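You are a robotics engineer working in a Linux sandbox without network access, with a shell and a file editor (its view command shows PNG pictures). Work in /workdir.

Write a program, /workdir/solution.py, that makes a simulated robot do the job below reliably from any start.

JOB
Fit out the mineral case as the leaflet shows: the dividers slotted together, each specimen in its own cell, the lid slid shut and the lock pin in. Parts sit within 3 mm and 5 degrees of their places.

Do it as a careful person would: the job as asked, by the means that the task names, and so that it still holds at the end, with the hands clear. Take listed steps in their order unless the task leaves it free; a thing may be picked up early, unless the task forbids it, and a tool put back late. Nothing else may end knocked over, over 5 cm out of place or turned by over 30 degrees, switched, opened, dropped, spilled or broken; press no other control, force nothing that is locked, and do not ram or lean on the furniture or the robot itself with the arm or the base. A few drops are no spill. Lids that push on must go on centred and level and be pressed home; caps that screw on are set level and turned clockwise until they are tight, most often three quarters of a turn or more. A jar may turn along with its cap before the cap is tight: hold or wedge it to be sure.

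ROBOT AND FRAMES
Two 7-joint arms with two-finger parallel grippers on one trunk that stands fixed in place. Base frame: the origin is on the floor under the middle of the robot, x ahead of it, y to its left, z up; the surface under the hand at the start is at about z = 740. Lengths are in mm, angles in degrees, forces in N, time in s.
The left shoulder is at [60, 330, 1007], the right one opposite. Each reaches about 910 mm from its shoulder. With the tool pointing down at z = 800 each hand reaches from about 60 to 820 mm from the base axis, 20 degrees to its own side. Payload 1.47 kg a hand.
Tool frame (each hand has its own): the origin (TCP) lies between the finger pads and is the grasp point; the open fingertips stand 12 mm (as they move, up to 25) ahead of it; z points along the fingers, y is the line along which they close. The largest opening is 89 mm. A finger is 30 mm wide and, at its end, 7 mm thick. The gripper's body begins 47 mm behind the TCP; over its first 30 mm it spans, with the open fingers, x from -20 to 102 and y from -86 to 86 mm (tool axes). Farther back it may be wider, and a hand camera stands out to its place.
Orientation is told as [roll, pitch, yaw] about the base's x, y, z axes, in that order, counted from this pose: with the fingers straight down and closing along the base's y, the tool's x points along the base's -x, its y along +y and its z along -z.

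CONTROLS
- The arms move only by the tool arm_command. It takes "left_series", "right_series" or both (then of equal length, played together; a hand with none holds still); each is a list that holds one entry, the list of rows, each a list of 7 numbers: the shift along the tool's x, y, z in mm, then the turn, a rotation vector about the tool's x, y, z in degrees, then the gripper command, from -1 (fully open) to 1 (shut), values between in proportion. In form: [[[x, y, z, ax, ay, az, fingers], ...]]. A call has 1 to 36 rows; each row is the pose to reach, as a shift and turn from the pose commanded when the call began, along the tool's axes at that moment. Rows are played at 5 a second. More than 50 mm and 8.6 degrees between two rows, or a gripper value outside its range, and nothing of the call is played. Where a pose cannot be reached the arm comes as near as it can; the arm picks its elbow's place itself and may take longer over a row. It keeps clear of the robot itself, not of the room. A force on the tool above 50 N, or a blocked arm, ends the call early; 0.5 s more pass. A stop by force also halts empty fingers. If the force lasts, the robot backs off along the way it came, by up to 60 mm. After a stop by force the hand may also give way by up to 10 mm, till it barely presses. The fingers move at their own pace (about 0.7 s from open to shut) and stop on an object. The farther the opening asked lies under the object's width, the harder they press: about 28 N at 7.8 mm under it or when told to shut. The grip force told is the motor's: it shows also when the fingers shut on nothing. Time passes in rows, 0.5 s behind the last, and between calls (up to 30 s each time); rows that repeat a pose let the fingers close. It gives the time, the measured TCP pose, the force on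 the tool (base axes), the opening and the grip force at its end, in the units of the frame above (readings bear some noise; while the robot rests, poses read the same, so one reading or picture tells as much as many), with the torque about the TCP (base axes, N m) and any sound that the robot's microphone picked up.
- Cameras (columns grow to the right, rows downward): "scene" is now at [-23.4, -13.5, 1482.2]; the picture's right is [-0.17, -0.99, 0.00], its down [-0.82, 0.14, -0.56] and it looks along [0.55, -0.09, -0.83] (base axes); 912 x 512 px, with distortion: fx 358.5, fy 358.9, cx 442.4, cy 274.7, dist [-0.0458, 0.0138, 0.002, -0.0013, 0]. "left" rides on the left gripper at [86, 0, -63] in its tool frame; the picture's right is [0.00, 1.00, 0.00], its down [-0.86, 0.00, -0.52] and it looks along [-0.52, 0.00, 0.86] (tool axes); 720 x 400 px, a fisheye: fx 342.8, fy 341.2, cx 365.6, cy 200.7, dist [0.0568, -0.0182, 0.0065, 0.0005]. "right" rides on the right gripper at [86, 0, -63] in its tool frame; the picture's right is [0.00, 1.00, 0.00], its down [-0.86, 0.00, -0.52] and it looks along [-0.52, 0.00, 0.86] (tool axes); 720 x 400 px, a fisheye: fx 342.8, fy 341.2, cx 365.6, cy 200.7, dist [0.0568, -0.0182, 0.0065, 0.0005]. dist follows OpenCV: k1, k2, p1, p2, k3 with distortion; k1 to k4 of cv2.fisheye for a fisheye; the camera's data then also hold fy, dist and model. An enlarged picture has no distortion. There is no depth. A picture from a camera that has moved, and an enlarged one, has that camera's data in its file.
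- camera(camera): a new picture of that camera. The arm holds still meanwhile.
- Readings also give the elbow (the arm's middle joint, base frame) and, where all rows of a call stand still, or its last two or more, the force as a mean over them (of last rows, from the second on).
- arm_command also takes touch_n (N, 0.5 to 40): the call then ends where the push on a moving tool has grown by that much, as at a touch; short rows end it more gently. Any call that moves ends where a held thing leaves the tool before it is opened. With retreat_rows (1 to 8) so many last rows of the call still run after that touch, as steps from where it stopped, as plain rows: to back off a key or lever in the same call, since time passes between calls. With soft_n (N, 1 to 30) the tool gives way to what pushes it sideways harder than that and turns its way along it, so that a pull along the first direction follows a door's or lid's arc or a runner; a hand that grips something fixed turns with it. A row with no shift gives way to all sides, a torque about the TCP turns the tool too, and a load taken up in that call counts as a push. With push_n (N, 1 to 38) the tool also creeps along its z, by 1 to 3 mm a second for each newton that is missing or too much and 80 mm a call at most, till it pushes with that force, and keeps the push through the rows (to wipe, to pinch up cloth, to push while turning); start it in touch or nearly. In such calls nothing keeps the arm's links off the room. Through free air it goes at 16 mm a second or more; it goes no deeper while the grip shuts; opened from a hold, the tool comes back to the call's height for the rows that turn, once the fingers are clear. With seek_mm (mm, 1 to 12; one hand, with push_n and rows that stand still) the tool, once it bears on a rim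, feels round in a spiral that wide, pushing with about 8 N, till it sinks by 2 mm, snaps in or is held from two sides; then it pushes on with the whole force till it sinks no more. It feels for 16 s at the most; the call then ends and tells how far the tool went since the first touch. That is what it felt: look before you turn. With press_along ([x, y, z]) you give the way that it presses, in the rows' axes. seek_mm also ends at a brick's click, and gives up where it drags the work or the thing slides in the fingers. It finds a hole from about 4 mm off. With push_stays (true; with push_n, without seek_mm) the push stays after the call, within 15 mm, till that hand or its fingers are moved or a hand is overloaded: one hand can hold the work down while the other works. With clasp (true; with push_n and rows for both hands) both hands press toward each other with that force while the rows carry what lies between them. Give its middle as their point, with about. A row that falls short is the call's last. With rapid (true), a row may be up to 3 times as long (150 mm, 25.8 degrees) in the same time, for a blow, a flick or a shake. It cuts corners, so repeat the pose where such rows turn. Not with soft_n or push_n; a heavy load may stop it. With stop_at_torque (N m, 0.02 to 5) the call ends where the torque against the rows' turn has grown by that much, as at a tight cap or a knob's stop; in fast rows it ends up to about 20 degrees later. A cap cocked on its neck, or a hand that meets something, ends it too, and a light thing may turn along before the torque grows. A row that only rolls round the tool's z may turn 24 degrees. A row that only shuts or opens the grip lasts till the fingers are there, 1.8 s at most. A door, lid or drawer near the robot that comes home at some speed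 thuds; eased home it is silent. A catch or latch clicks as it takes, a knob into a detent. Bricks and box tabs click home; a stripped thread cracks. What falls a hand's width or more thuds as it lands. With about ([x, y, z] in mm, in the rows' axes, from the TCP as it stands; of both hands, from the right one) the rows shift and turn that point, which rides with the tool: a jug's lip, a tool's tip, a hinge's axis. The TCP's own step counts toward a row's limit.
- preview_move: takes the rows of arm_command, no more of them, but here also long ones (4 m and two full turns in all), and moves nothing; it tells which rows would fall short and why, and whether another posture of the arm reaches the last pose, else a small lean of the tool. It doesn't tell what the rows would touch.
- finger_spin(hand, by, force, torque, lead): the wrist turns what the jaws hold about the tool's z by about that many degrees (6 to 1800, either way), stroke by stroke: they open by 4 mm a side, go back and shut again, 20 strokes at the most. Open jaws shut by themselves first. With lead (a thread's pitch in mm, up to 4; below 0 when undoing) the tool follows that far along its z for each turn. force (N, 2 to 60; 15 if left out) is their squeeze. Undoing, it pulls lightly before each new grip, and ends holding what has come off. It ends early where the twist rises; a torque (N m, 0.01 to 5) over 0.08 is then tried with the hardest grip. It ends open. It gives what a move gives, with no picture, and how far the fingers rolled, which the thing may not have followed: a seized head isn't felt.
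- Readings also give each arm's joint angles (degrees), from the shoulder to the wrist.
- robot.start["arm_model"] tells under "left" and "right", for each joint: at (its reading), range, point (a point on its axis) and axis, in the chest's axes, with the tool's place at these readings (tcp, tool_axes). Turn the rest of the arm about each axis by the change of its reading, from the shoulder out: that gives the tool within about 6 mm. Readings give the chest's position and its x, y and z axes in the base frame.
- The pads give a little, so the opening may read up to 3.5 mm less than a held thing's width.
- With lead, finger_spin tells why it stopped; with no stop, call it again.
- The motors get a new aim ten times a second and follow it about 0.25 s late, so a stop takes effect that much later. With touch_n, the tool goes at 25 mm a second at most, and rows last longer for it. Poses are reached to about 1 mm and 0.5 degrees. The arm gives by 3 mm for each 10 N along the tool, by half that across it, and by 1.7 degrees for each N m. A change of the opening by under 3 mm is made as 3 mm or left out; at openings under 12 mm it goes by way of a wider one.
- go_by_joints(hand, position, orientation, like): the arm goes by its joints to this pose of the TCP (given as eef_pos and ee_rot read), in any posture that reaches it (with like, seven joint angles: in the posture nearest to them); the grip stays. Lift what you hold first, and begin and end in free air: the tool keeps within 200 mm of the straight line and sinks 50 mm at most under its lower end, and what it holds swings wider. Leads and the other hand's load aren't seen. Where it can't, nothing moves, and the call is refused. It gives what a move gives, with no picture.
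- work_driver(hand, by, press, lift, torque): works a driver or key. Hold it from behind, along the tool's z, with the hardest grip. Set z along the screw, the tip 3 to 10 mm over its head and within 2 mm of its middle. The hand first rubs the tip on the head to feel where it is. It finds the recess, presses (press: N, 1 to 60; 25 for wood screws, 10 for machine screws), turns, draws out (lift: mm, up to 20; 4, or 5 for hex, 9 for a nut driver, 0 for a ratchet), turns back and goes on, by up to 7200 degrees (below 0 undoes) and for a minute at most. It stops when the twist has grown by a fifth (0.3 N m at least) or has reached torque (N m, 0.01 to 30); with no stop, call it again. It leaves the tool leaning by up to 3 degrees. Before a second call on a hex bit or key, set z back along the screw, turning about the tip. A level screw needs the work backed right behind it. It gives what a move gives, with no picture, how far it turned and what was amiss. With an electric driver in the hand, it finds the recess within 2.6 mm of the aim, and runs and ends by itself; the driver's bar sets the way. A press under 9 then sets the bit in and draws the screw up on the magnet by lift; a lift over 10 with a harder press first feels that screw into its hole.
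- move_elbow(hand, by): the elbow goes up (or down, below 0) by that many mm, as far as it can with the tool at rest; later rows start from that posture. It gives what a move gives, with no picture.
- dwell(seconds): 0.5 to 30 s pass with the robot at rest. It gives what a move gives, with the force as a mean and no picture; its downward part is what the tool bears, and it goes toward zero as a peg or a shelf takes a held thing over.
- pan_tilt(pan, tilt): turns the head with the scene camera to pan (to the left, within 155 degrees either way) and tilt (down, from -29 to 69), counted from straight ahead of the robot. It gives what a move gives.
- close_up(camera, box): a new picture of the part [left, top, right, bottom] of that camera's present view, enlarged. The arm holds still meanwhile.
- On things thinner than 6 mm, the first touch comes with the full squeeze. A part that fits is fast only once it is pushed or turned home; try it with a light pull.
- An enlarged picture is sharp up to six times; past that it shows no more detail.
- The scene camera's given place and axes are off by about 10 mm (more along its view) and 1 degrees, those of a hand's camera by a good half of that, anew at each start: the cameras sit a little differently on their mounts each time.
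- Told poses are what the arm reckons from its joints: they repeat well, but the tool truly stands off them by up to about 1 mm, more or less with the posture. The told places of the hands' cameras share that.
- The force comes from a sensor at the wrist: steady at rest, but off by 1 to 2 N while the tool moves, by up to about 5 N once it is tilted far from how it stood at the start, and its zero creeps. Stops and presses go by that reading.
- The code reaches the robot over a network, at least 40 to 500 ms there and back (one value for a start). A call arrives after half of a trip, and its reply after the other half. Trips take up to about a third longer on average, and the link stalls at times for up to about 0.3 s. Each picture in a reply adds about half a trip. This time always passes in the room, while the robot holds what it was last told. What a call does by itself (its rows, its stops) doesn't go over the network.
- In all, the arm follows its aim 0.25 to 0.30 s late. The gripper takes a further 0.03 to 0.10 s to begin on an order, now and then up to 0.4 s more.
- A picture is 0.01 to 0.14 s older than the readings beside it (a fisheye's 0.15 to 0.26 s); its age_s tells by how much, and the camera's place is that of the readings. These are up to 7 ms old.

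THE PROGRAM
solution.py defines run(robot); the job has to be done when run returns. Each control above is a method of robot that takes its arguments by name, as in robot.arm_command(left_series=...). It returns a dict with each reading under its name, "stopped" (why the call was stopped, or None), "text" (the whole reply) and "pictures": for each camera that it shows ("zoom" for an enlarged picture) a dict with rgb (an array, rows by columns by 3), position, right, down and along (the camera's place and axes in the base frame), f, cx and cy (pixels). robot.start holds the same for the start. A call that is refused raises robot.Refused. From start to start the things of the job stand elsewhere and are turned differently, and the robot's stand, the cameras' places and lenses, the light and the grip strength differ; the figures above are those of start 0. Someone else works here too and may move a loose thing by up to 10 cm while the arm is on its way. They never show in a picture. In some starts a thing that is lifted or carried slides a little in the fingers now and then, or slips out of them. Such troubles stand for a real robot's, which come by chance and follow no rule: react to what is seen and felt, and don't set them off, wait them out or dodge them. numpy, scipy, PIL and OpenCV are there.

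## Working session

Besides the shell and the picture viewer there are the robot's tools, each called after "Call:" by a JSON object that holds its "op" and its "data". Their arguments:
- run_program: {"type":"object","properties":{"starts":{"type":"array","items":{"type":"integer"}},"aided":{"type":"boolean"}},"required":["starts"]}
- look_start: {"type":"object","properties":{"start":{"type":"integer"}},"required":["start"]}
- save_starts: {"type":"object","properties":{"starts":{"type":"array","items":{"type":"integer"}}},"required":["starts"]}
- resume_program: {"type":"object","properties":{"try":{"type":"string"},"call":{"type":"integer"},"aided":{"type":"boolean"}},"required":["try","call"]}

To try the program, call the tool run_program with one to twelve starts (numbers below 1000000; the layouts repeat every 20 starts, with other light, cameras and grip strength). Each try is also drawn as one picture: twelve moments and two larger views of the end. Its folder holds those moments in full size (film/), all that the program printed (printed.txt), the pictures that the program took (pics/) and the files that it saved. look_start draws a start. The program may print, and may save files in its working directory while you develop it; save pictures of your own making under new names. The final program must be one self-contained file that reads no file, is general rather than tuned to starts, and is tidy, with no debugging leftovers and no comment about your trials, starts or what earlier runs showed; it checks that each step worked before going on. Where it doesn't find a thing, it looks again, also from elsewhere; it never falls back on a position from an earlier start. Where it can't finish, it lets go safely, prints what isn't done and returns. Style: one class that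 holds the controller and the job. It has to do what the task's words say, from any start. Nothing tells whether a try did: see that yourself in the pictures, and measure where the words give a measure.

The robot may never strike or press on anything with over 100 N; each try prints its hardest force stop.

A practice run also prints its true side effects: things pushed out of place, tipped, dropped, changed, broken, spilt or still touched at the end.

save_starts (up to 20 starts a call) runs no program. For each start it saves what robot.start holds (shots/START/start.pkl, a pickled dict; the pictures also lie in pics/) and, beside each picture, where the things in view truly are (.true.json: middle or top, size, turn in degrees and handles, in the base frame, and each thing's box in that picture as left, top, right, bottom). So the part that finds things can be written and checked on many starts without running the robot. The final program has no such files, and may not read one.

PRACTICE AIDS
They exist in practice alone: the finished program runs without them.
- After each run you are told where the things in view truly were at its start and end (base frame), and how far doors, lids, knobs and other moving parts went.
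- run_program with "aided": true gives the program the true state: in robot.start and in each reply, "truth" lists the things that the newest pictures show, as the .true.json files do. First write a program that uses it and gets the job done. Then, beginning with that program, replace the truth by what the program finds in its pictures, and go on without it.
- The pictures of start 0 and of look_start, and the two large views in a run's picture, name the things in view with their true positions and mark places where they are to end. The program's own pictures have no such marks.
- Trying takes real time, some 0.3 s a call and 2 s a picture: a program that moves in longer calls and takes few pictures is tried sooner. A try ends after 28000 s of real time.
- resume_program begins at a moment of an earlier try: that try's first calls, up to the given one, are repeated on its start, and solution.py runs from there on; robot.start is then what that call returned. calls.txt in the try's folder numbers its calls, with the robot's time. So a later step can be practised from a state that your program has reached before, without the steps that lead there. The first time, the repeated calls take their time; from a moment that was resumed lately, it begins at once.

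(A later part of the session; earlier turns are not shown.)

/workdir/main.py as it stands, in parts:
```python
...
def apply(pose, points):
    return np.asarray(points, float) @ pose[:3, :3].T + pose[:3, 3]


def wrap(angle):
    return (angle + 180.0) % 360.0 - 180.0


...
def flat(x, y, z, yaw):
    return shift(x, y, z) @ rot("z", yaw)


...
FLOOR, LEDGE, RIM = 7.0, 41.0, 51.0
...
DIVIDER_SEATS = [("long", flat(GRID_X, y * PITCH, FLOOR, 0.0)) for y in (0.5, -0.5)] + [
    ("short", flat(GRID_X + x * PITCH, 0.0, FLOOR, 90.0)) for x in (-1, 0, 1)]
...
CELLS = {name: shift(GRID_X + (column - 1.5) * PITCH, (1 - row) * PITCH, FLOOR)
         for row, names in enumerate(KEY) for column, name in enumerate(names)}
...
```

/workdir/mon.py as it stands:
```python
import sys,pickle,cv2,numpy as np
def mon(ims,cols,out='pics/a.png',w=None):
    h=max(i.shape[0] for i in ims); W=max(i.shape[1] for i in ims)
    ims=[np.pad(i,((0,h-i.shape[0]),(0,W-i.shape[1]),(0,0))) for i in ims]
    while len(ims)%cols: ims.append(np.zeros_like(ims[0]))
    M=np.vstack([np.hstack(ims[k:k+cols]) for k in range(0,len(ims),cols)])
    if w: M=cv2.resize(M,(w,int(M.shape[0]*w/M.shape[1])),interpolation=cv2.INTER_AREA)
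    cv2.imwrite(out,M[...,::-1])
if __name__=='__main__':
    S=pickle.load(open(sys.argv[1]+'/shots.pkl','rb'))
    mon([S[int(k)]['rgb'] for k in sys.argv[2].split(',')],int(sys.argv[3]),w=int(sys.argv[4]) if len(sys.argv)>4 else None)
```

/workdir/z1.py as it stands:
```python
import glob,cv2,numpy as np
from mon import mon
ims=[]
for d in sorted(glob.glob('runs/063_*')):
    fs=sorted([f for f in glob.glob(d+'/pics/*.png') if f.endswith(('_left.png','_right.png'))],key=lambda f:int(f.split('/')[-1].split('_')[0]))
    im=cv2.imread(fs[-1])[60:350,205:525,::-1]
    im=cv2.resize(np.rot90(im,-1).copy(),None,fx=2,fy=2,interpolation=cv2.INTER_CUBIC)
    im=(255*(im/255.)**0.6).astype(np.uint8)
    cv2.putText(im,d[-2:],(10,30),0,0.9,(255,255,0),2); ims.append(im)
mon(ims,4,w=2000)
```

View /workdir/pics/a.png

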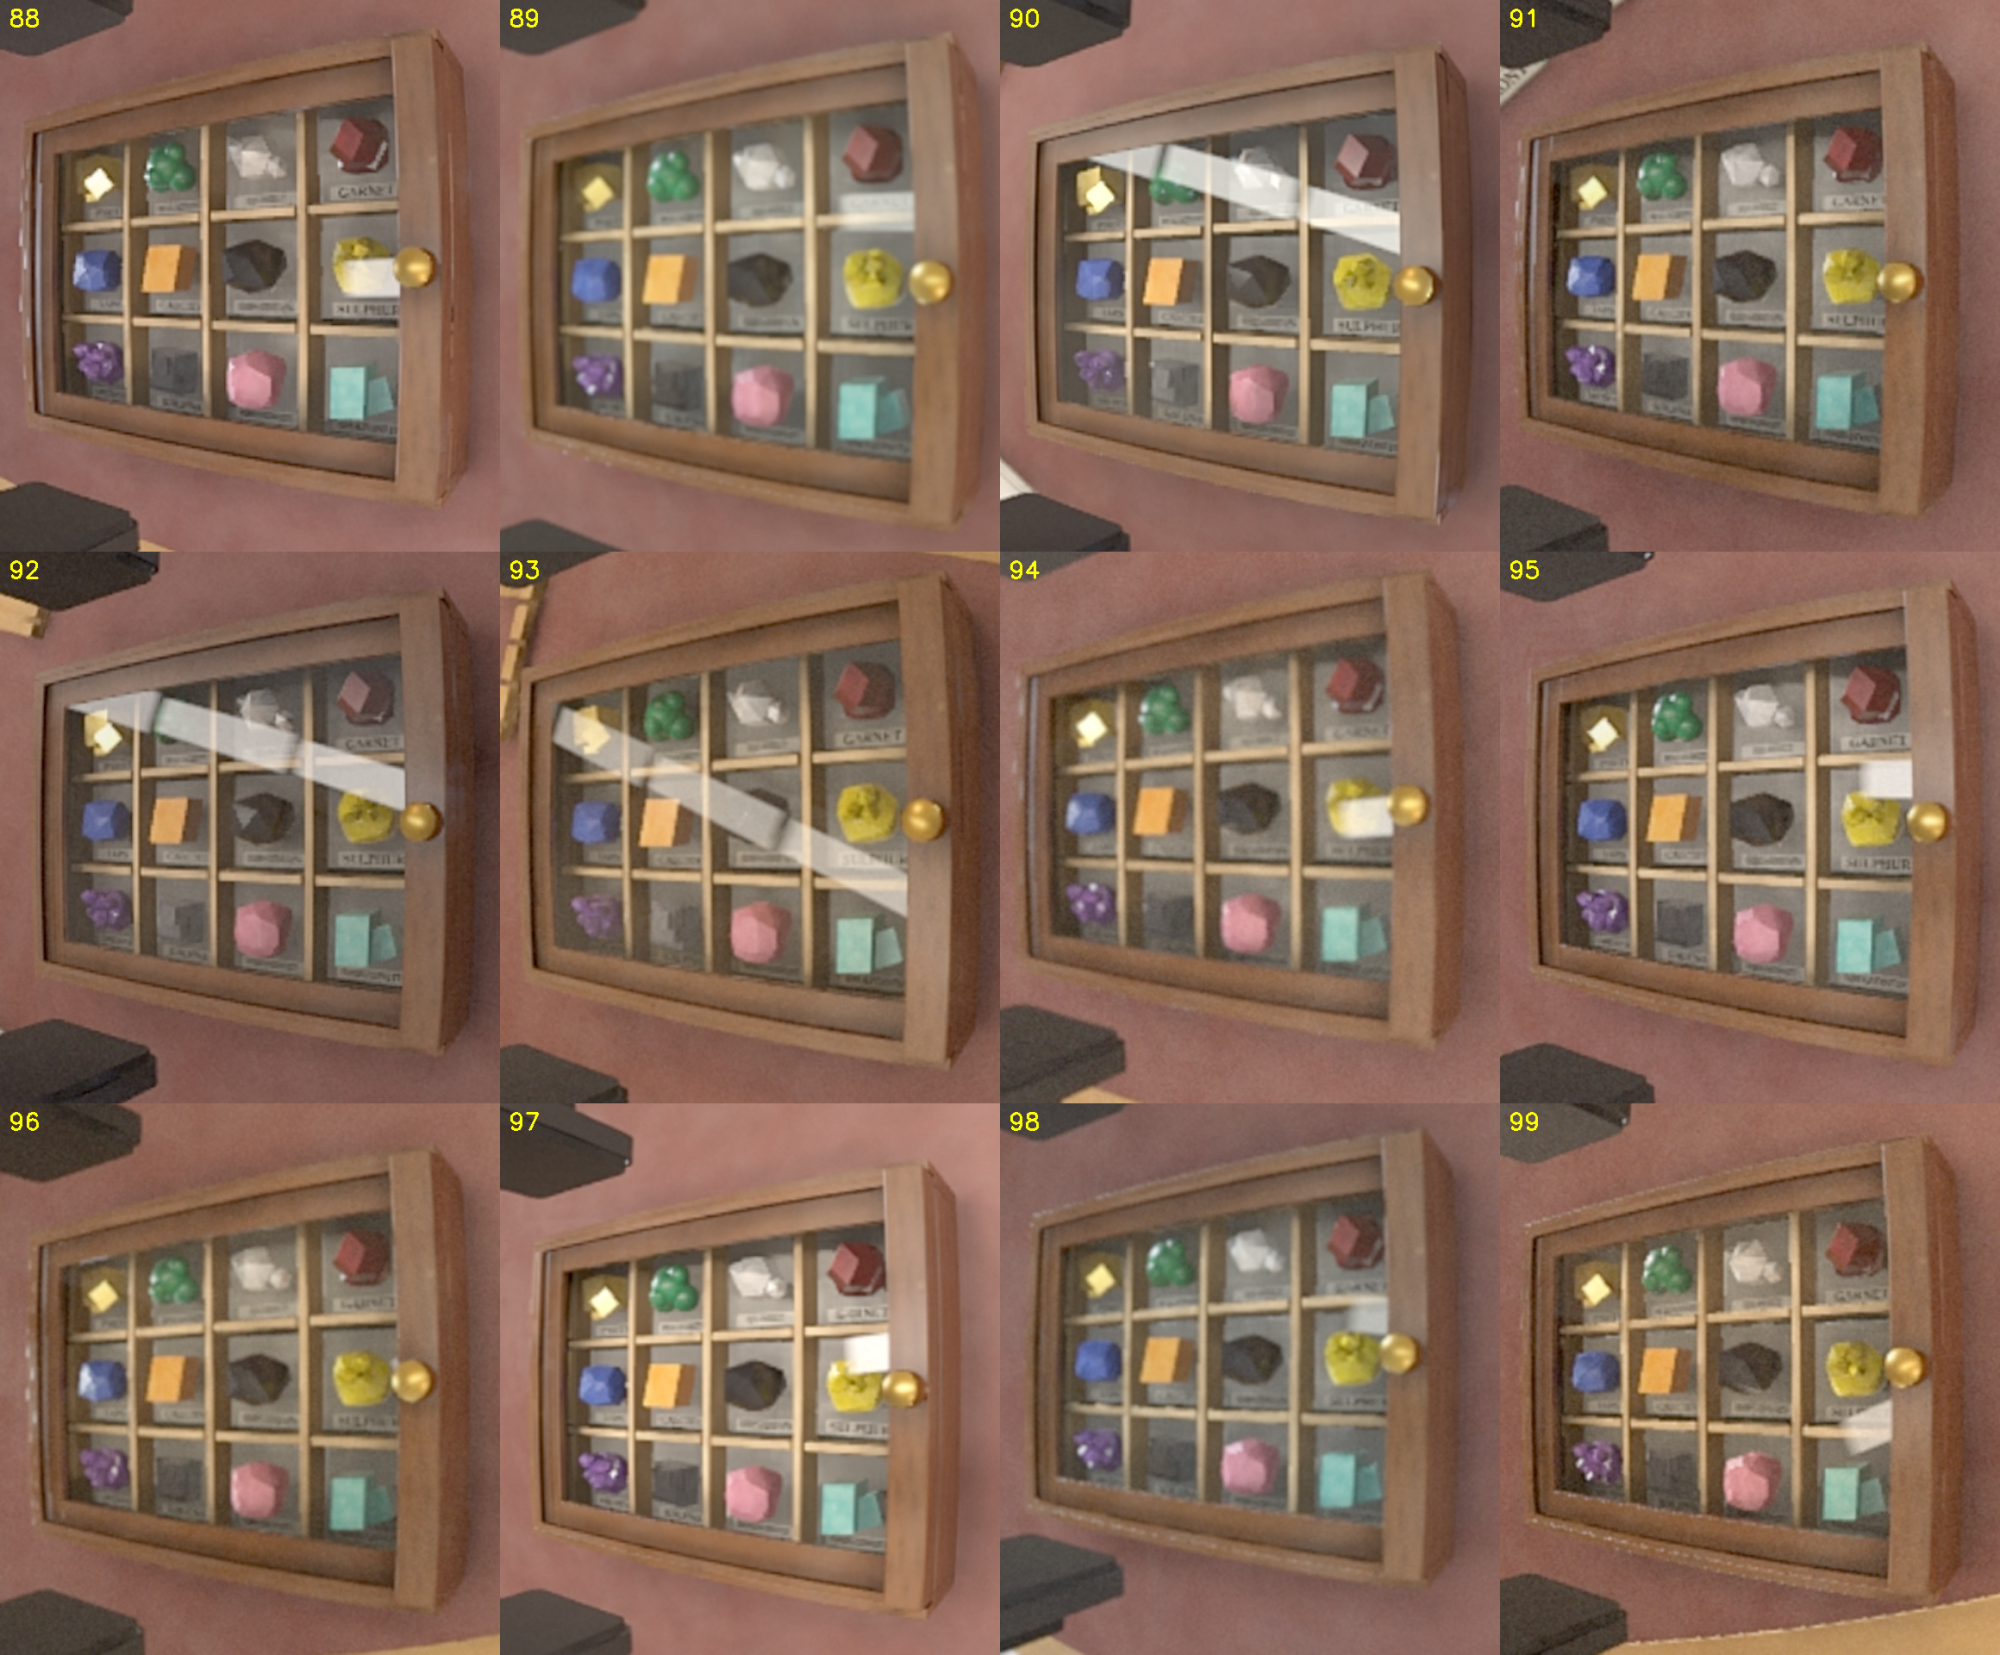

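Call:
{"op": "run_program", "data": {"starts": [120,121,122,123,124,125,126,127,130,133], "aided": false}}

```text
start 120: the program ran to its end; ended at 1580 s after 713 calls; force stops 0; side effects: none; picture: runs/064_start120/film.png
truly, at the start (base frame, mm): mineral case middle [447.0, -127.0, 765.0], turned 6.0 degrees; short divider middle [332.0, -410.0, 757.0], turned -82.0 degrees; short divider middle [361.0, -406.0, 757.0], turned -82.0 degrees; short divider middle [391.0, -402.0, 757.0], turned -82.0 degrees; long divider middle [421.0, -398.0, 757.0], turned -82.0 degrees; long divider middle [451.0, -394.0, 757.0], turned -82.0 degrees; pyrite specimen middle [649.0, 204.0, 755.0], turned -4.0 degrees; malachite specimen middle [559.0, 361.0, 755.0], turned -85.0 degrees; quartz specimen middle [573.0, 261.0, 755.0], turned -38.0 degrees; garnet specimen middle [442.0, 343.0, 753.0], turned 145.0 degrees; lapis specimen middle [406.0, 166.0, 754.0], turned 2.0 degrees; calcite specimen middle [593.0, 66.0, 753.0], turned -76.0 degrees; obsidian specimen middle [356.0, 285.0, 755.0], turned 60.0 degrees; sulphur specimen middle [661.0, -119.0, 755.0], turned 163.0 degrees; amethyst specimen middle [481.0, 216.0, 755.0], turned -150.0 degrees; galena specimen middle [395.0, 81.0, 754.0], turned -110.0 degrees
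truly, at the end (base frame, mm): mineral case middle [486.0, 123.0, 765.0], turned -68.0 degrees; short divider middle [506.0, 76.0, 757.0], turned 22.0 degrees; short divider middle [465.0, 176.0, 757.0], turned 22.0 degrees; short divider middle [485.0, 126.0, 757.0], turned 22.0 degrees; long divider middle [460.0, 116.0, 757.0], turned -68.0 degrees; long divider middle [510.0, 136.0, 757.0], turned -68.0 degrees; pyrite specimen middle [504.0, 221.0, 762.0], turned -67.0 degrees; malachite specimen middle [525.0, 171.0, 762.0], turned -68.0 degrees; quartz specimen middle [546.0, 120.0, 762.0], turned -67.0 degrees; garnet specimen middle [567.0, 72.0, 760.0], turned -67.0 degrees; lapis specimen middle [456.0, 201.0, 761.0], turned -68.0 degrees; calcite specimen middle [475.0, 150.0, 760.0], turned -68.0 degrees; obsidian specimen middle [496.0, 101.0, 762.0], turned -67.0 degrees; sulphur specimen middle [517.0, 51.0, 762.0], turned -68.0 degrees; amethyst specimen middle [404.0, 181.0, 762.0], turned -68.0 degrees; galena specimen middle [425.0, 130.0, 761.0], turned -68.0 degrees
place_specimen('malachite',): it was lost on the way.
place_specimen('quartz',): it was lost as it was lifted.
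place_specimen('quartz',): it was lost on the way.
place_specimen('lapis',): it was lost as it was lifted.
place_specimen('sulphur',): it was lost on the way.
The case is fitted out and locked.

start 121: the program ran to its end; ended at 1084 s after 589 calls; force stops 0; side effects: none; picture: runs/064_start121/film.png
truly, at the start (base frame, mm): mineral case middle [599.0, -158.0, 765.0], turned -90.0 degrees; short divider middle [432.0, -458.0, 757.0], turned -98.0 degrees; short divider middle [462.0, -462.0, 757.0], turned -98.0 degrees; short divider middle [491.0, -466.0, 757.0], turned -98.0 degrees; long divider middle [521.0, -470.0, 757.0], turned -98.0 degrees; long divider middle [551.0, -474.0, 757.0], turned -98.0 degrees; pyrite specimen middle [580.0, 182.0, 755.0], turned 171.0 degrees; malachite specimen middle [455.0, -101.0, 755.0], turned 5.0 degrees; quartz specimen middle [615.0, 313.0, 755.0], turned -125.0 degrees; garnet specimen middle [774.0, -192.0, 753.0], turned -96.0 degrees; lapis specimen middle [777.0, -111.0, 754.0], turned 152.0 degrees; calcite specimen middle [673.0, 98.0, 753.0], turned -115.0 degrees; obsidian specimen middle [473.0, 194.0, 755.0], turned 81.0 degrees; sulphur specimen middle [433.0, -3.0, 755.0], turned -51.0 degrees; amethyst specimen middle [735.0, 324.0, 755.0], turned -173.0 degrees; galena specimen middle [750.0, 2.0, 754.0], turned -167.0 degrees
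truly, at the end (base frame, mm): mineral case middle [600.0, 64.0, 765.0], turned -113.0 degrees; short divider middle [580.0, 17.0, 757.0], turned -23.0 degrees; short divider middle [623.0, 117.0, 757.0], turned -23.0 degrees; short divider middle [601.0, 67.0, 757.0], turned -23.0 degrees; long divider middle [577.0, 78.0, 757.0], turned 67.0 degrees; long divider middle [626.0, 56.0, 757.0], turned 67.0 degrees; pyrite specimen middle [683.0, 119.0, 762.0], turned -114.0 degrees; malachite specimen middle [661.0, 69.0, 762.0], turned -114.0 degrees; quartz specimen middle [640.0, 19.0, 762.0], turned -113.0 degrees; garnet specimen middle [620.0, -30.0, 760.0], turned -114.0 degrees; lapis specimen middle [633.0, 141.0, 761.0], turned -114.0 degrees; calcite specimen middle [612.0, 91.0, 760.0], turned -114.0 degrees; obsidian specimen middle [591.0, 41.0, 762.0], turned -113.0 degrees; sulphur specimen middle [570.0, -9.0, 762.0], turned -114.0 degrees; amethyst specimen middle [584.0, 162.0, 762.0], turned -113.0 degrees; galena specimen middle [562.0, 112.0, 761.0], turned -114.0 degrees
The case is fitted out and locked.

start 122: the program ran to its end; ended at 1142 s after 561 calls; force stops 0; side effects: none; picture: runs/064_start122/film.png
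truly, at the start (base frame, mm): mineral case middle [574.0, -147.0, 765.0], turned -8.0 degrees; short divider middle [438.0, -431.0, 757.0], turned -88.0 degrees; short divider middle [468.0, -430.0, 757.0], turned -88.0 degrees; short divider middle [498.0, -429.0, 757.0], turned -88.0 degrees; long divider middle [528.0, -428.0, 757.0], turned -88.0 degrees; long divider middle [558.0, -427.0, 757.0], turned -88.0 degrees; pyrite specimen middle [599.0, 356.0, 755.0], turned 179.0 degrees; malachite specimen middle [592.0, 83.0, 755.0], turned -162.0 degrees; quartz specimen middle [638.0, 5.0, 755.0], turned -91.0 degrees; garnet specimen middle [423.0, 360.0, 753.0], turned 27.0 degrees; lapis specimen middle [611.0, 233.0, 754.0], turned -24.0 degrees; calcite specimen middle [635.0, 162.0, 753.0], turned -89.0 degrees; obsidian specimen middle [739.0, 335.0, 755.0], turned -160.0 degrees; sulphur specimen middle [691.0, 69.0, 755.0], turned -179.0 degrees; amethyst specimen middle [494.0, 126.0, 755.0], turned 95.0 degrees; galena specimen middle [509.0, 367.0, 754.0], turned 151.0 degrees
truly, at the end (base frame, mm): mineral case middle [581.0, -143.0, 765.0], turned 98.0 degrees; short divider middle [575.0, -92.0, 757.0], turned -172.0 degrees; short divider middle [589.0, -199.0, 757.0], turned -172.0 degrees; short divider middle [582.0, -145.0, 757.0], turned -172.0 degrees; long divider middle [555.0, -149.0, 757.0], turned 98.0 degrees; long divider middle [609.0, -142.0, 757.0], turned 98.0 degrees; pyrite specimen middle [540.0, -232.0, 762.0], turned 97.0 degrees; malachite specimen middle [532.0, -178.0, 762.0], turned 98.0 degrees; quartz specimen middle [525.0, -124.0, 762.0], turned 97.0 degrees; garnet specimen middle [519.0, -72.0, 760.0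], turned 97.0 degrees; lapis specimen middle [593.0, -227.0, 761.0], turned 98.0 degrees; calcite specimen middle [586.0, -172.0, 760.0], turned 97.0 degrees; obsidian specimen middle [579.0, -117.0, 762.0], turned 97.0 degrees; sulphur specimen middle [573.0, -64.0, 762.0], turned 98.0 degrees; amethyst specimen middle [647.0, -219.0, 762.0], turned 97.0 degrees; galena specimen middle [640.0, -164.0, 761.0], turned 97.0 degrees
The case is fitted out and locked.

start 123: the program ran to its end; ended at 1155 s after 583 calls; force stops 0; side effects: none; picture: runs/064_start123/film.png
truly, at the start (base frame, mm): mineral case middle [434.0, -239.0, 765.0], turned -85.0 degrees; short divider middle [286.0, -504.0, 757.0], turned -94.0 degrees; short divider middle [315.0, -506.0, 757.0], turned -94.0 degrees; short divider middle [345.0, -508.0, 757.0], turned -94.0 degrees; long divider middle [375.0, -510.0, 757.0], turned -94.0 degrees; long divider middle [405.0, -512.0, 757.0], turned -94.0 degrees; pyrite specimen middle [467.0, 301.0, 755.0], turned -165.0 degrees; malachite specimen middle [263.0, 127.0, 755.0], turned 16.0 degrees; quartz specimen middle [550.0, 30.0, 755.0], turned -98.0 degrees; garnet specimen middle [586.0, -355.0, 753.0], turned -75.0 degrees; lapis specimen middle [270.0, -162.0, 754.0], turned 93.0 degrees; calcite specimen middle [440.0, 2.0, 753.0], turned -67.0 degrees; obsidian specimen middle [357.0, 105.0, 755.0], turned -49.0 degrees; sulphur specimen middle [334.0, -50.0, 755.0], turned -81.0 degrees; amethyst specimen middle [264.0, 43.0, 755.0], turned -28.0 degrees; galena specimen middle [538.0, 211.0, 754.0], turned 28.0 degrees
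truly, at the end (base frame, mm): mineral case middle [437.0, -238.0, 765.0], turned -86.0 degrees; short divider middle [440.0, -289.0, 757.0], turned 4.0 degrees; short divider middle [436.0, -235.0, 757.0], turned 4.0 degrees; short divider middle [433.0, -181.0, 757.0], turned 4.0 degrees; long divider middle [409.0, -237.0, 757.0], turned 94.0 degrees; long divider middle [463.0, -233.0, 757.0], turned 94.0 degrees; pyrite specimen middle [486.0, -150.0, 762.0], turned -86.0 degrees; malachite specimen middle [488.0, -205.0, 762.0], turned -86.0 degrees; quartz specimen middle [492.0, -258.0, 762.0], turned -86.0 degrees; garnet specimen middle [496.0, -313.0, 760.0], turned -86.0 degrees; lapis specimen middle [431.0, -154.0, 761.0], turned -87.0 degrees; calcite specimen middle [435.0, -208.0, 760.0], turned -86.0 degrees; obsidian specimen middle [439.0, -262.0, 762.0], turned -86.0 degrees; sulphur specimen middle [443.0, -316.0, 762.0], turned -87.0 degrees; amethyst specimen middle [377.0, -158.0, 762.0], turned -86.0 degrees; galena specimen middle [382.0, -213.0, 761.0], turned -86.0 degrees
place_specimen('pyrite',): it was lost on the way.
place_specimen('sulphur',): it does not go into its cell.
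place_specimen('amethyst',): it does not go into its cell.
The case is fitted out and locked.

start 124: the program ran to its end; ended at 830 s after 462 calls; force stops 0; side effects: none; picture: runs/064_start124/film.png
truly, at the start (base frame, mm): mineral case middle [403.0, -202.0, 765.0], turned -102.0 degrees; short divider middle [287.0, -451.0, 757.0], turned -101.0 degrees; short divider middle [317.0, -457.0, 757.0], turned -101.0 degrees; short divider middle [346.0, -462.0, 757.0], turned -101.0 degrees; long divider middle [376.0, -468.0, 757.0], turned -101.0 degrees; long divider middle [405.0, -474.0, 757.0], turned -101.0 degrees; pyrite specimen middle [355.0, 186.0, 755.0], turned -115.0 degrees; malachite specimen middle [311.0, 100.0, 755.0], turned -85.0 degrees; quartz specimen middle [321.0, 305.0, 755.0], turned -127.0 degrees; garnet specimen middle [435.0, 132.0, 753.0], turned 81.0 degrees; lapis specimen middle [418.0, -19.0, 754.0], turned -15.0 degrees; calcite specimen middle [516.0, 74.0, 753.0], turned -123.0 degrees; obsidian specimen middle [414.0, 317.0, 755.0], turned 68.0 degrees; sulphur specimen middle [609.0, 11.0, 755.0], turned -180.0 degrees; amethyst specimen middle [532.0, 218.0, 755.0], turned 49.0 degrees; galena specimen middle [634.0, -104.0, 754.0], turned -143.0 degrees
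truly, at the end (base frame, mm): mineral case middle [405.0, -202.0, 765.0], turned -103.0 degrees; short divider middle [394.0, -252.0, 757.0], turned -13.0 degrees; short divider middle [417.0, -146.0, 757.0], turned -13.0 degrees; short divider middle [405.0, -199.0, 757.0], turned -13.0 degrees; long divider middle [379.0, -193.0, 757.0], turned 77.0 degrees; long divider middle [432.0, -204.0, 757.0], turned 77.0 degrees; pyrite specimen middle [476.0, -131.0, 762.0], turned -103.0 degrees; malachite specimen middle [464.0, -184.0, 762.0], turned -103.0 degrees; quartz specimen middle [452.0, -238.0, 762.0], turned -103.0 degrees; garnet specimen middle [439.0, -289.0, 760.0], turned -103.0 degrees; lapis specimen middle [423.0, -120.0, 761.0], turned -103.0 degrees; calcite specimen middle [411.0, -173.0, 760.0], turned -103.0 degrees; obsidian specimen middle [400.0, -225.0, 762.0], turned -103.0 degrees; sulphur specimen middle [388.0, -278.0, 762.0], turned -103.0 degrees; amethyst specimen middle [371.0, -108.0, 762.0], turned -103.0 degrees; galena specimen middle [360.0, -160.0, 761.0], turned -103.0 degrees
The case is fitted out and locked.

start 125: the program ran to its end; ended at 943 s after 546 calls; force stops 0; side effects: none; picture: runs/064_start125/film.png
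truly, at the start (base frame, mm): mineral case middle [495.0, -158.0, 765.0], turned -90.0 degrees; short divider middle [340.0, -445.0, 757.0], turned -90.0 degrees; short divider middle [370.0, -445.0, 757.0], turned -90.0 degrees; short divider middle [400.0, -445.0, 757.0], turned -90.0 degrees; long divider middle [430.0, -445.0, 757.0], turned -90.0 degrees; long divider middle [460.0, -445.0, 757.0], turned -90.0 degrees; pyrite specimen middle [460.0, 305.0, 755.0], turned -23.0 degrees; malachite specimen middle [637.0, 327.0, 755.0], turned 160.0 degrees; quartz specimen middle [585.0, 217.0, 755.0], turned -55.0 degrees; garnet specimen middle [339.0, -52.0, 753.0], turned -101.0 degrees; lapis specimen middle [504.0, 65.0, 754.0], turned -87.0 degrees; calcite specimen middle [582.0, 128.0, 753.0], turned -125.0 degrees; obsidian specimen middle [363.0, 296.0, 755.0], turned 169.0 degrees; sulphur specimen middle [343.0, 95.0, 755.0], turned -174.0 degrees; amethyst specimen middle [470.0, 224.0, 755.0], turned -56.0 degrees; galena specimen middle [632.0, -140.0, 754.0], turned 172.0 degrees
truly, at the end (base frame, mm): mineral case middle [519.0, 23.0, 765.0], turned -113.0 degrees; short divider middle [500.0, -24.0, 757.0], turned -23.0 degrees; short divider middle [542.0, 76.0, 757.0], turned -23.0 degrees; short divider middle [521.0, 26.0, 757.0], turned -23.0 degrees; long divider middle [496.0, 37.0, 757.0], turned 67.0 degrees; long divider middle [546.0, 15.0, 757.0], turned 67.0 degrees; pyrite specimen middle [602.0, 79.0, 762.0], turned -114.0 degrees; malachite specimen middle [580.0, 29.0, 762.0], turned -113.0 degrees; quartz specimen middle [559.0, -21.0, 762.0], turned -113.0 degrees; garnet specimen middle [539.0, -71.0, 760.0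], turned -113.0 degrees; lapis specimen middle [553.0, 100.0, 761.0], turned -114.0 degrees; calcite specimen middle [531.0, 50.0, 760.0], turned -114.0 degrees; obsidian specimen middle [510.0, 0.0, 762.0], turned -114.0 degrees; sulphur specimen middle [490.0, -49.0, 762.0], turned -114.0 degrees; amethyst specimen middle [503.0, 121.0, 762.0], turned -113.0 degrees; galena specimen middle [482.0, 72.0, 761.0], turned -114.0 degrees
lock_lid(): the fingers met something on their way down.
The case is fitted out and locked.

start 126: the program ran to its end; ended at 1250 s after 669 calls; force stops 0; side effects: none; picture: runs/064_start126/film.png
truly, at the start (base frame, mm): mineral case middle [503.0, -223.0, 765.0], turned -90.0 degrees; short divider middle [314.0, -504.0, 757.0], turned -85.0 degrees; short divider middle [344.0, -501.0, 757.0], turned -85.0 degrees; short divider middle [374.0, -498.0, 757.0], turned -85.0 degrees; long divider middle [403.0, -496.0, 757.0], turned -85.0 degrees; long divider middle [433.0, -493.0, 757.0], turned -85.0 degrees; pyrite specimen middle [501.0, 235.0, 755.0], turned -89.0 degrees; malachite specimen middle [377.0, 268.0, 755.0], turned -37.0 degrees; quartz specimen middle [451.0, 122.0, 755.0], turned -41.0 degrees; garnet specimen middle [435.0, -14.0, 753.0], turned -14.0 degrees; lapis specimen middle [336.0, -199.0, 754.0], turned -166.0 degrees; calcite specimen middle [519.0, 13.0, 753.0], turned -86.0 degrees; obsidian specimen middle [353.0, 109.0, 755.0], turned 149.0 degrees; sulphur specimen middle [347.0, -127.0, 755.0], turned 179.0 degrees; amethyst specimen middle [616.0, -38.0, 755.0], turned -28.0 degrees; galena specimen middle [588.0, 164.0, 754.0], turned -114.0 degrees
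truly, at the end (base frame, mm): mineral case middle [502.0, -223.0, 765.0], turned -91.0 degrees; short divider middle [501.0, -273.0, 757.0], turned -1.0 degrees; short divider middle [502.0, -219.0, 757.0], turned -1.0 degrees; short divider middle [502.0, -165.0, 757.0], turned -1.0 degrees; long divider middle [475.0, -219.0, 757.0], turned 89.0 degrees; long divider middle [529.0, -219.0, 757.0], turned 89.0 degrees; pyrite specimen middle [556.0, -139.0, 762.0], turned -91.0 degrees; malachite specimen middle [556.0, -193.0, 762.0], turned -91.0 degrees; quartz specimen middle [554.0, -248.0, 762.0], turned -91.0 degrees; garnet specimen middle [554.0, -301.0, 760.0], turned -91.0 degrees; lapis specimen middle [502.0, -138.0, 761.0], turned -91.0 degrees; calcite specimen middle [503.0, -193.0, 760.0], turned -91.0 degrees; obsidian specimen middle [501.0, -246.0, 762.0], turned -88.0 degrees; sulphur specimen middle [501.0, -301.0, 762.0], turned -91.0 degrees; amethyst specimen middle [449.0, -138.0, 762.0], turned -91.0 degrees; galena specimen middle [448.0, -192.0, 761.0], turned -91.0 degrees
place_specimen('pyrite',): it was lost on the way.
place_specimen('pyrite',): the pyrite is not upright yet.
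place_specimen('quartz',): it was lost on the way.
place_specimen('calcite',): it was lost on the way.
The case is fitted out and locked.

start 127: the program ran to its end; ended at 1331 s after 628 calls; force stops 0; side effects: none; picture: runs/064_start127/film.png
truly, at the start (base frame, mm): mineral case middle [545.0, -262.0, 765.0], turned -27.0 degrees; short divider middle [394.0, -527.0, 757.0], turned -94.0 degrees; short divider middle [424.0, -530.0, 757.0], turned -94.0 degrees; short divider middle [454.0, -532.0, 757.0], turned -94.0 degrees; long divider middle [484.0, -534.0, 757.0], turned -94.0 degrees; long divider middle [514.0, -536.0, 757.0], turned -94.0 degrees; pyrite specimen middle [616.0, 162.0, 755.0], turned -6.0 degrees; malachite specimen middle [436.0, 286.0, 755.0], turned 89.0 degrees; quartz specimen middle [601.0, 85.0, 755.0], turned 129.0 degrees; garnet specimen middle [520.0, 278.0, 753.0], turned 59.0 degrees; lapis specimen middle [493.0, 22.0, 754.0], turned -28.0 degrees; calcite specimen middle [638.0, 3.0, 753.0], turned -68.0 degrees; obsidian specimen middle [375.0, 187.0, 755.0], turned 24.0 degrees; sulphur specimen middle [332.0, -205.0, 755.0], turned -8.0 degrees; amethyst specimen middle [469.0, 137.0, 755.0], turned 83.0 degrees; galena specimen middle [424.0, -56.0, 754.0], turned -103.0 degrees
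truly, at the end (base frame, mm): mineral case middle [488.0, -210.0, 765.0], turned -63.0 degrees; short divider middle [511.0, -255.0, 757.0], turned 27.0 degrees; short divider middle [462.0, -159.0, 757.0], turned 27.0 degrees; short divider middle [486.0, -206.0, 757.0], turned 27.0 degrees; long divider middle [462.0, -219.0, 757.0], turned -63.0 degrees; long divider middle [510.0, -194.0, 757.0], turned -63.0 degrees; pyrite specimen middle [497.0, -110.0, 762.0], turned -63.0 degrees; malachite specimen middle [522.0, -160.0, 762.0], turned -63.0 degrees; quartz specimen middle [548.0, -207.0, 762.0], turned -63.0 degrees; garnet specimen middle [572.0, -254.0, 760.0], turned -63.0 degrees; lapis specimen middle [450.0, -135.0, 761.0], turned -64.0 degrees; calcite specimen middle [474.0, -182.0, 760.0], turned -64.0 degrees; obsidian specimen middle [499.0, -231.0, 762.0], turned -63.0 degrees; sulphur specimen middle [525.0, -279.0, 762.0], turned -63.0 degrees; amethyst specimen middle [400.0, -158.0, 762.0], turned -61.0 degrees; galena specimen middle [427.0, -207.0, 761.0], turned -63.0 degrees
seat_divider(0,): it was lost on the way.
place_specimen('quartz',): it was lost on the way.
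place_specimen('obsidian',): it was lost on the way.
The case is fitted out and locked.

start 130: the program ran to its end; ended at 1417 s after 685 calls; force stops 0; side effects: none; picture: runs/064_start130/film.png
truly, at the start (base frame, mm): mineral case middle [697.0, -208.0, 765.0], turned 112.0 degrees; short divider middle [448.0, -505.0, 757.0], turned -104.0 degrees; short divider middle [477.0, -512.0, 757.0], turned -104.0 degrees; short divider middle [506.0, -519.0, 757.0], turned -104.0 degrees; long divider middle [535.0, -527.0, 757.0], turned -104.0 degrees; long divider middle [564.0, -534.0, 757.0], turned -104.0 degrees; pyrite specimen middle [509.0, 291.0, 755.0], turned -67.0 degrees; malachite specimen middle [741.0, 134.0, 755.0], turned 60.0 degrees; quartz specimen middle [412.0, 208.0, 755.0], turned 59.0 degrees; garnet specimen middle [426.0, -224.0, 753.0], turned -74.0 degrees; lapis specimen middle [499.0, 17.0, 754.0], turned -40.0 degrees; calcite specimen middle [727.0, 33.0, 753.0], turned -101.0 degrees; obsidian specimen middle [540.0, 124.0, 755.0], turned -93.0 degrees; sulphur specimen middle [702.0, 252.0, 755.0], turned -24.0 degrees; amethyst specimen middle [669.0, 158.0, 755.0], turned 87.0 degrees; galena specimen middle [518.0, -169.0, 754.0], turned 90.0 degrees
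truly, at the end (base frame, mm): mineral case middle [670.0, -224.0, 765.0], turned 112.0 degrees; short divider middle [651.0, -177.0, 757.0], turned 22.0 degrees; short divider middle [691.0, -277.0, 757.0], turned 22.0 degrees; short divider middle [671.0, -227.0, 757.0], turned 22.0 degrees; long divider middle [646.0, -237.0, 757.0], turned -68.0 degrees; long divider middle [696.0, -217.0, 757.0], turned -68.0 degrees; pyrite specimen middle [652.0, -323.0, 762.0], turned 112.0 degrees; malachite specimen middle [631.0, -272.0, 762.0], turned 112.0 degrees; quartz specimen middle [611.0, -223.0, 762.0], turned 113.0 degrees; garnet specimen middle [591.0, -171.0, 760.0], turned 112.0 degrees; lapis specimen middle [702.0, -301.0, 761.0], turned 112.0 degrees; calcite specimen middle [681.0, -251.0, 760.0], turned 112.0 degrees; obsidian specimen middle [662.0, -201.0, 762.0], turned 113.0 degrees; sulphur specimen middle [641.0, -153.0, 762.0], turned 112.0 degrees; amethyst specimen middle [752.0, -281.0, 762.0], turned 113.0 degrees; galena specimen middle [732.0, -230.0, 761.0], turned 112.0 degrees
place_specimen('obsidian',): it was lost as it was lifted.
place_specimen('obsidian',): the fingers missed it.
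slide_lid(): the lid does not run in its grooves.
The case is fitted out and locked.

start 133: the program ran to its end; ended at 1296 s after 608 calls; force stops 0; side effects: none; picture: runs/064_start133/film.png
truly, at the start (base frame, mm): mineral case middle [599.0, -166.0, 765.0], turned 165.0 degrees; short divider middle [402.0, -444.0, 757.0], turned -89.0 degrees; short divider middle [432.0, -443.0, 757.0], turned -89.0 degrees; short divider middle [462.0, -442.0, 757.0], turned -89.0 degrees; long divider middle [492.0, -441.0, 757.0], turned -89.0 degrees; long divider middle [522.0, -441.0, 757.0], turned -89.0 degrees; pyrite specimen middle [712.0, 330.0, 755.0], turned 19.0 degrees; malachite specimen middle [415.0, 171.0, 755.0], turned 173.0 degrees; quartz specimen middle [532.0, 280.0, 755.0], turned -134.0 degrees; garnet specimen middle [818.0, -38.0, 753.0], turned -74.0 degrees; lapis specimen middle [434.0, 14.0, 754.0], turned -136.0 degrees; calcite specimen middle [571.0, 15.0, 753.0], turned -77.0 degrees; obsidian specimen middle [625.0, 364.0, 755.0], turned 99.0 degrees; sulphur specimen middle [481.0, 195.0, 755.0], turned -179.0 degrees; amethyst specimen middle [427.0, 351.0, 755.0], turned -80.0 degrees; galena specimen middle [528.0, 88.0, 754.0], turned 165.0 degrees
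truly, at the end (base frame, mm): mineral case middle [556.0, -150.0, 765.0], turned 118.0 degrees; short divider middle [532.0, -105.0, 757.0], turned 28.0 degrees; short divider middle [583.0, -201.0, 757.0], turned 28.0 degrees; short divider middle [558.0, -153.0, 757.0], turned 28.0 degrees; long divider middle [582.0, -140.0, 757.0], turned -62.0 degrees; long divider middle [534.0, -166.0, 757.0], turned -62.0 degrees; pyrite specimen middle [549.0, -251.0, 762.0], turned 118.0 degrees; malachite specimen middle [523.0, -202.0, 762.0], turned 119.0 degrees; quartz specimen middle [498.0, -155.0, 762.0], turned 119.0 degrees; garnet specimen middle [472.0, -107.0, 760.0], turned 118.0 degrees; lapis specimen middle [596.0, -224.0, 761.0], turned 118.0 degrees; calcite specimen middle [570.0, -177.0, 760.0], turned 118.0 degrees; obsidian specimen middle [546.0, -129.0, 762.0], turned 118.0 degrees; sulphur specimen middle [519.0, -82.0, 762.0], turned 117.0 degrees; amethyst specimen middle [643.0, -199.0, 762.0], turned 118.0 degrees; galena specimen middle [619.0, -151.0, 761.0], turned 117.0 degrees
place_specimen('lapis',): it was lost on the way.
The case is fitted out and locked.
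```

```bash
cd /workdir
cat > z2.py <<'E'
import numpy as np
from main import *
names=["pyrite","malachite","quartz","garnet","lapis","calcite","obsidian","sulphur","amethyst","galena"]
z0=[755,755,755,753,754,753,755,755,755,754]
T={
120:"486 123 765 -68|506 76 757 22|465 176 757 22|485 126 757 22|460 116 757 -68|510 136 757 -68|504 221 762 -67|525 171 762 -68|546 120 762 -67|567 72 760 -67|456 201 761 -68|475 150 760 -68|496 101 762 -67|517 51 762 -68|404 181 762 -68|425 130 761 -68",
121:"600 64 765 -113|580 17 757 -23|623 117 757 -23|601 67 757 -23|577 78 757 67|626 56 757 67|683 119 762 -114|661 69 762 -114|640 19 762 -113|620 -30 760 -114|633 141 761 -114|612 91 760 -114|591 41 762 -113|570 -9 762 -114|584 162 762 -113|562 112 761 -114",
122:"581 -143 765 98|575 -92 757 -172|589 -199 757 -172|582 -145 757 -172|555 -149 757 98|609 -142 757 98|540 -232 762 97|532 -178 762 98|525 -124 762 97|519 -72 760 97|593 -227 761 98|586 -172 760 97|579 -117 762 97|573 -64 762 98|647 -219 762 97|640 -164 761 97",
123:"437 -238 765 -86|440 -289 757 4|436 -235 757 4|433 -181 757 4|409 -237 757 94|463 -233 757 94|486 -150 762 -86|488 -205 762 -86|492 -258 762 -86|496 -313 760 -86|431 -154 761 -87|435 -208 760 -86|439 -262 762 -86|443 -316 762 -87|377 -158 762 -86|382 -213 761 -86",
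124:"405 -202 765 -103|394 -252 757 -13|417 -146 757 -13|405 -199 757 -13|379 -193 757 77|432 -204 757 77|476 -131 762 -103|464 -184 762 -103|452 -238 762 -103|439 -289 760 -103|423 -120 761 -103|411 -173 760 -103|400 -225 762 -103|388 -278 762 -103|371 -108 762 -103|360 -160 761 -103",
125:"519 23 765 -113|500 -24 757 -23|542 76 757 -23|521 26 757 -23|496 37 757 67|546 15 757 67|602 79 762 -114|580 29 762 -113|559 -21 762 -113|539 -71 760 -113|553 100 761 -114|531 50 760 -114|510 0 762 -114|490 -49 762 -114|503 121 762 -113|482 72 761 -114",
126:"502 -223 765 -91|501 -273 757 -1|502 -219 757 -1|502 -165 757 -1|475 -219 757 89|529 -219 757 89|556 -139 762 -91|556 -193 762 -91|554 -248 762 -91|554 -301 760 -91|502 -138 761 -91|503 -193 760 -91|501 -246 762 -88|501 -301 762 -91|449 -138 762 -91|448 -192 761 -91",
127:"488 -210 765 -63|511 -255 757 27|462 -159 757 27|486 -206 757 27|462 -219 757 -63|510 -194 757 -63|497 -110 762 -63|522 -160 762 -63|548 -207 762 -63|572 -254 760 -63|450 -135 761 -64|474 -182 760 -64|499 -231 762 -63|525 -279 762 -63|400 -158 762 -61|427 -207 761 -63",
130:"670 -224 765 112|651 -177 757 22|691 -277 757 22|671 -227 757 22|646 -237 757 -68|696 -217 757 -68|652 -323 762 112|631 -272 762 112|611 -223 762 113|591 -171 760 112|702 -301 761 112|681 -251 760 112|662 -201 762 113|641 -153 762 112|752 -281 762 113|732 -230 761 112",
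133:"556 -150 765 118|532 -105 757 28|583 -201 757 28|558 -153 757 28|582 -140 757 -62|534 -166 757 -62|549 -251 762 118|523 -202 762 119|498 -155 762 119|472 -107 760 118|596 -224 761 118|570 -177 760 118|546 -129 762 118|519 -82 762 117|643 -199 762 118|619 -151 761 117"}
for s,t in T.items():
    R=np.array([[float(x) for x in r.split()] for r in t.split('|')])
    C=flat(*R[0,:2],740,R[0,3]); L=apply(inv(C),R[:,:3])
    dd=[min(norm(L[i,:2]-p[:2,3]) for k,p in DIVIDER_SEATS if k==('short' if i<4 else 'long')) for i in range(1,6)]
    da=[abs((R[i,3]-R[0,3]-(90 if i<4 else 0)+90)%180-90) for i in range(1,6)]
    sd=[norm(L[6+i,:2]-CELLS[n][:2,3]) for i,n in enumerate(names)]
    sa=np.abs(wrap(R[6:,3]-R[0,3])); sz=R[6:,2]-z0-FLOOR
    print(s,'dividers max %.1f mm %.0f deg dz %.0f'%(max(dd),max(da),np.abs(R[1:6,2]-757).max()),'| specimens max %.1f mm (%s) %.0f deg dz %.0f'%(max(sd),names[np.argmax(sd)],sa.max(),np.abs(sz).max()))
E
python3 z2.py; sed -i "s/063_/064_/; s/d\[-2:\]/d[-3:]/" z1.py; python3 z1.py; cat runs/064_*/printed.txt | sed 's/.*): //' | sort | uniq -c; cat runs/063_*/printed.txt | sed 's/.*): //' | sort | uniq -c
```

```text
120 dividers max 1.1 mm 0 deg dz 0 | specimens max 2.0 mm (garnet) 1 deg dz 0
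121 dividers max 0.7 mm 0 deg dz 0 | specimens max 2.3 mm (quartz) 1 deg dz 0
122 dividers max 1.6 mm 0 deg dz 0 | specimens max 3.6 mm (sulphur) 1 deg dz 0
123 dividers max 1.0 mm 0 deg dz 0 | specimens max 1.9 mm (galena) 1 deg dz 0
124 dividers max 0.9 mm 0 deg dz 0 | specimens max 1.4 mm (garnet) 0 deg dz 0
125 dividers max 1.0 mm 0 deg dz 0 | specimens max 1.7 mm (garnet) 1 deg dz 0
126 dividers max 1.1 mm 0 deg dz 0 | specimens max 1.7 mm (quartz) 3 deg dz 0
127 dividers max 1.0 mm 0 deg dz 0 | specimens max 2.0 mm (amethyst) 2 deg dz 0
130 dividers max 0.6 mm 0 deg dz 0 | specimens max 2.1 mm (galena) 1 deg dz 0
133 dividers max 0.7 mm 0 deg dz 0 | specimens max 1.4 mm (pyrite) 1 deg dz 0
     10 The case is fitted out and locked.
      2 it does not go into its cell.
      3 it was lost as it was lifted.
     11 it was lost on the way.
      1 the fingers met something on their way down.
      1 the fingers missed it.
      1 the lid does not run in its grooves.
      1 the pyrite is not upright yet.
     12 The case is fitted out and locked.
      2 it does not go into its cell.
      2 it was lost as it was lifted.
      7 it was lost on the way.
      2 the fingers met something on their way down.
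      4 the fingers missed it.
```

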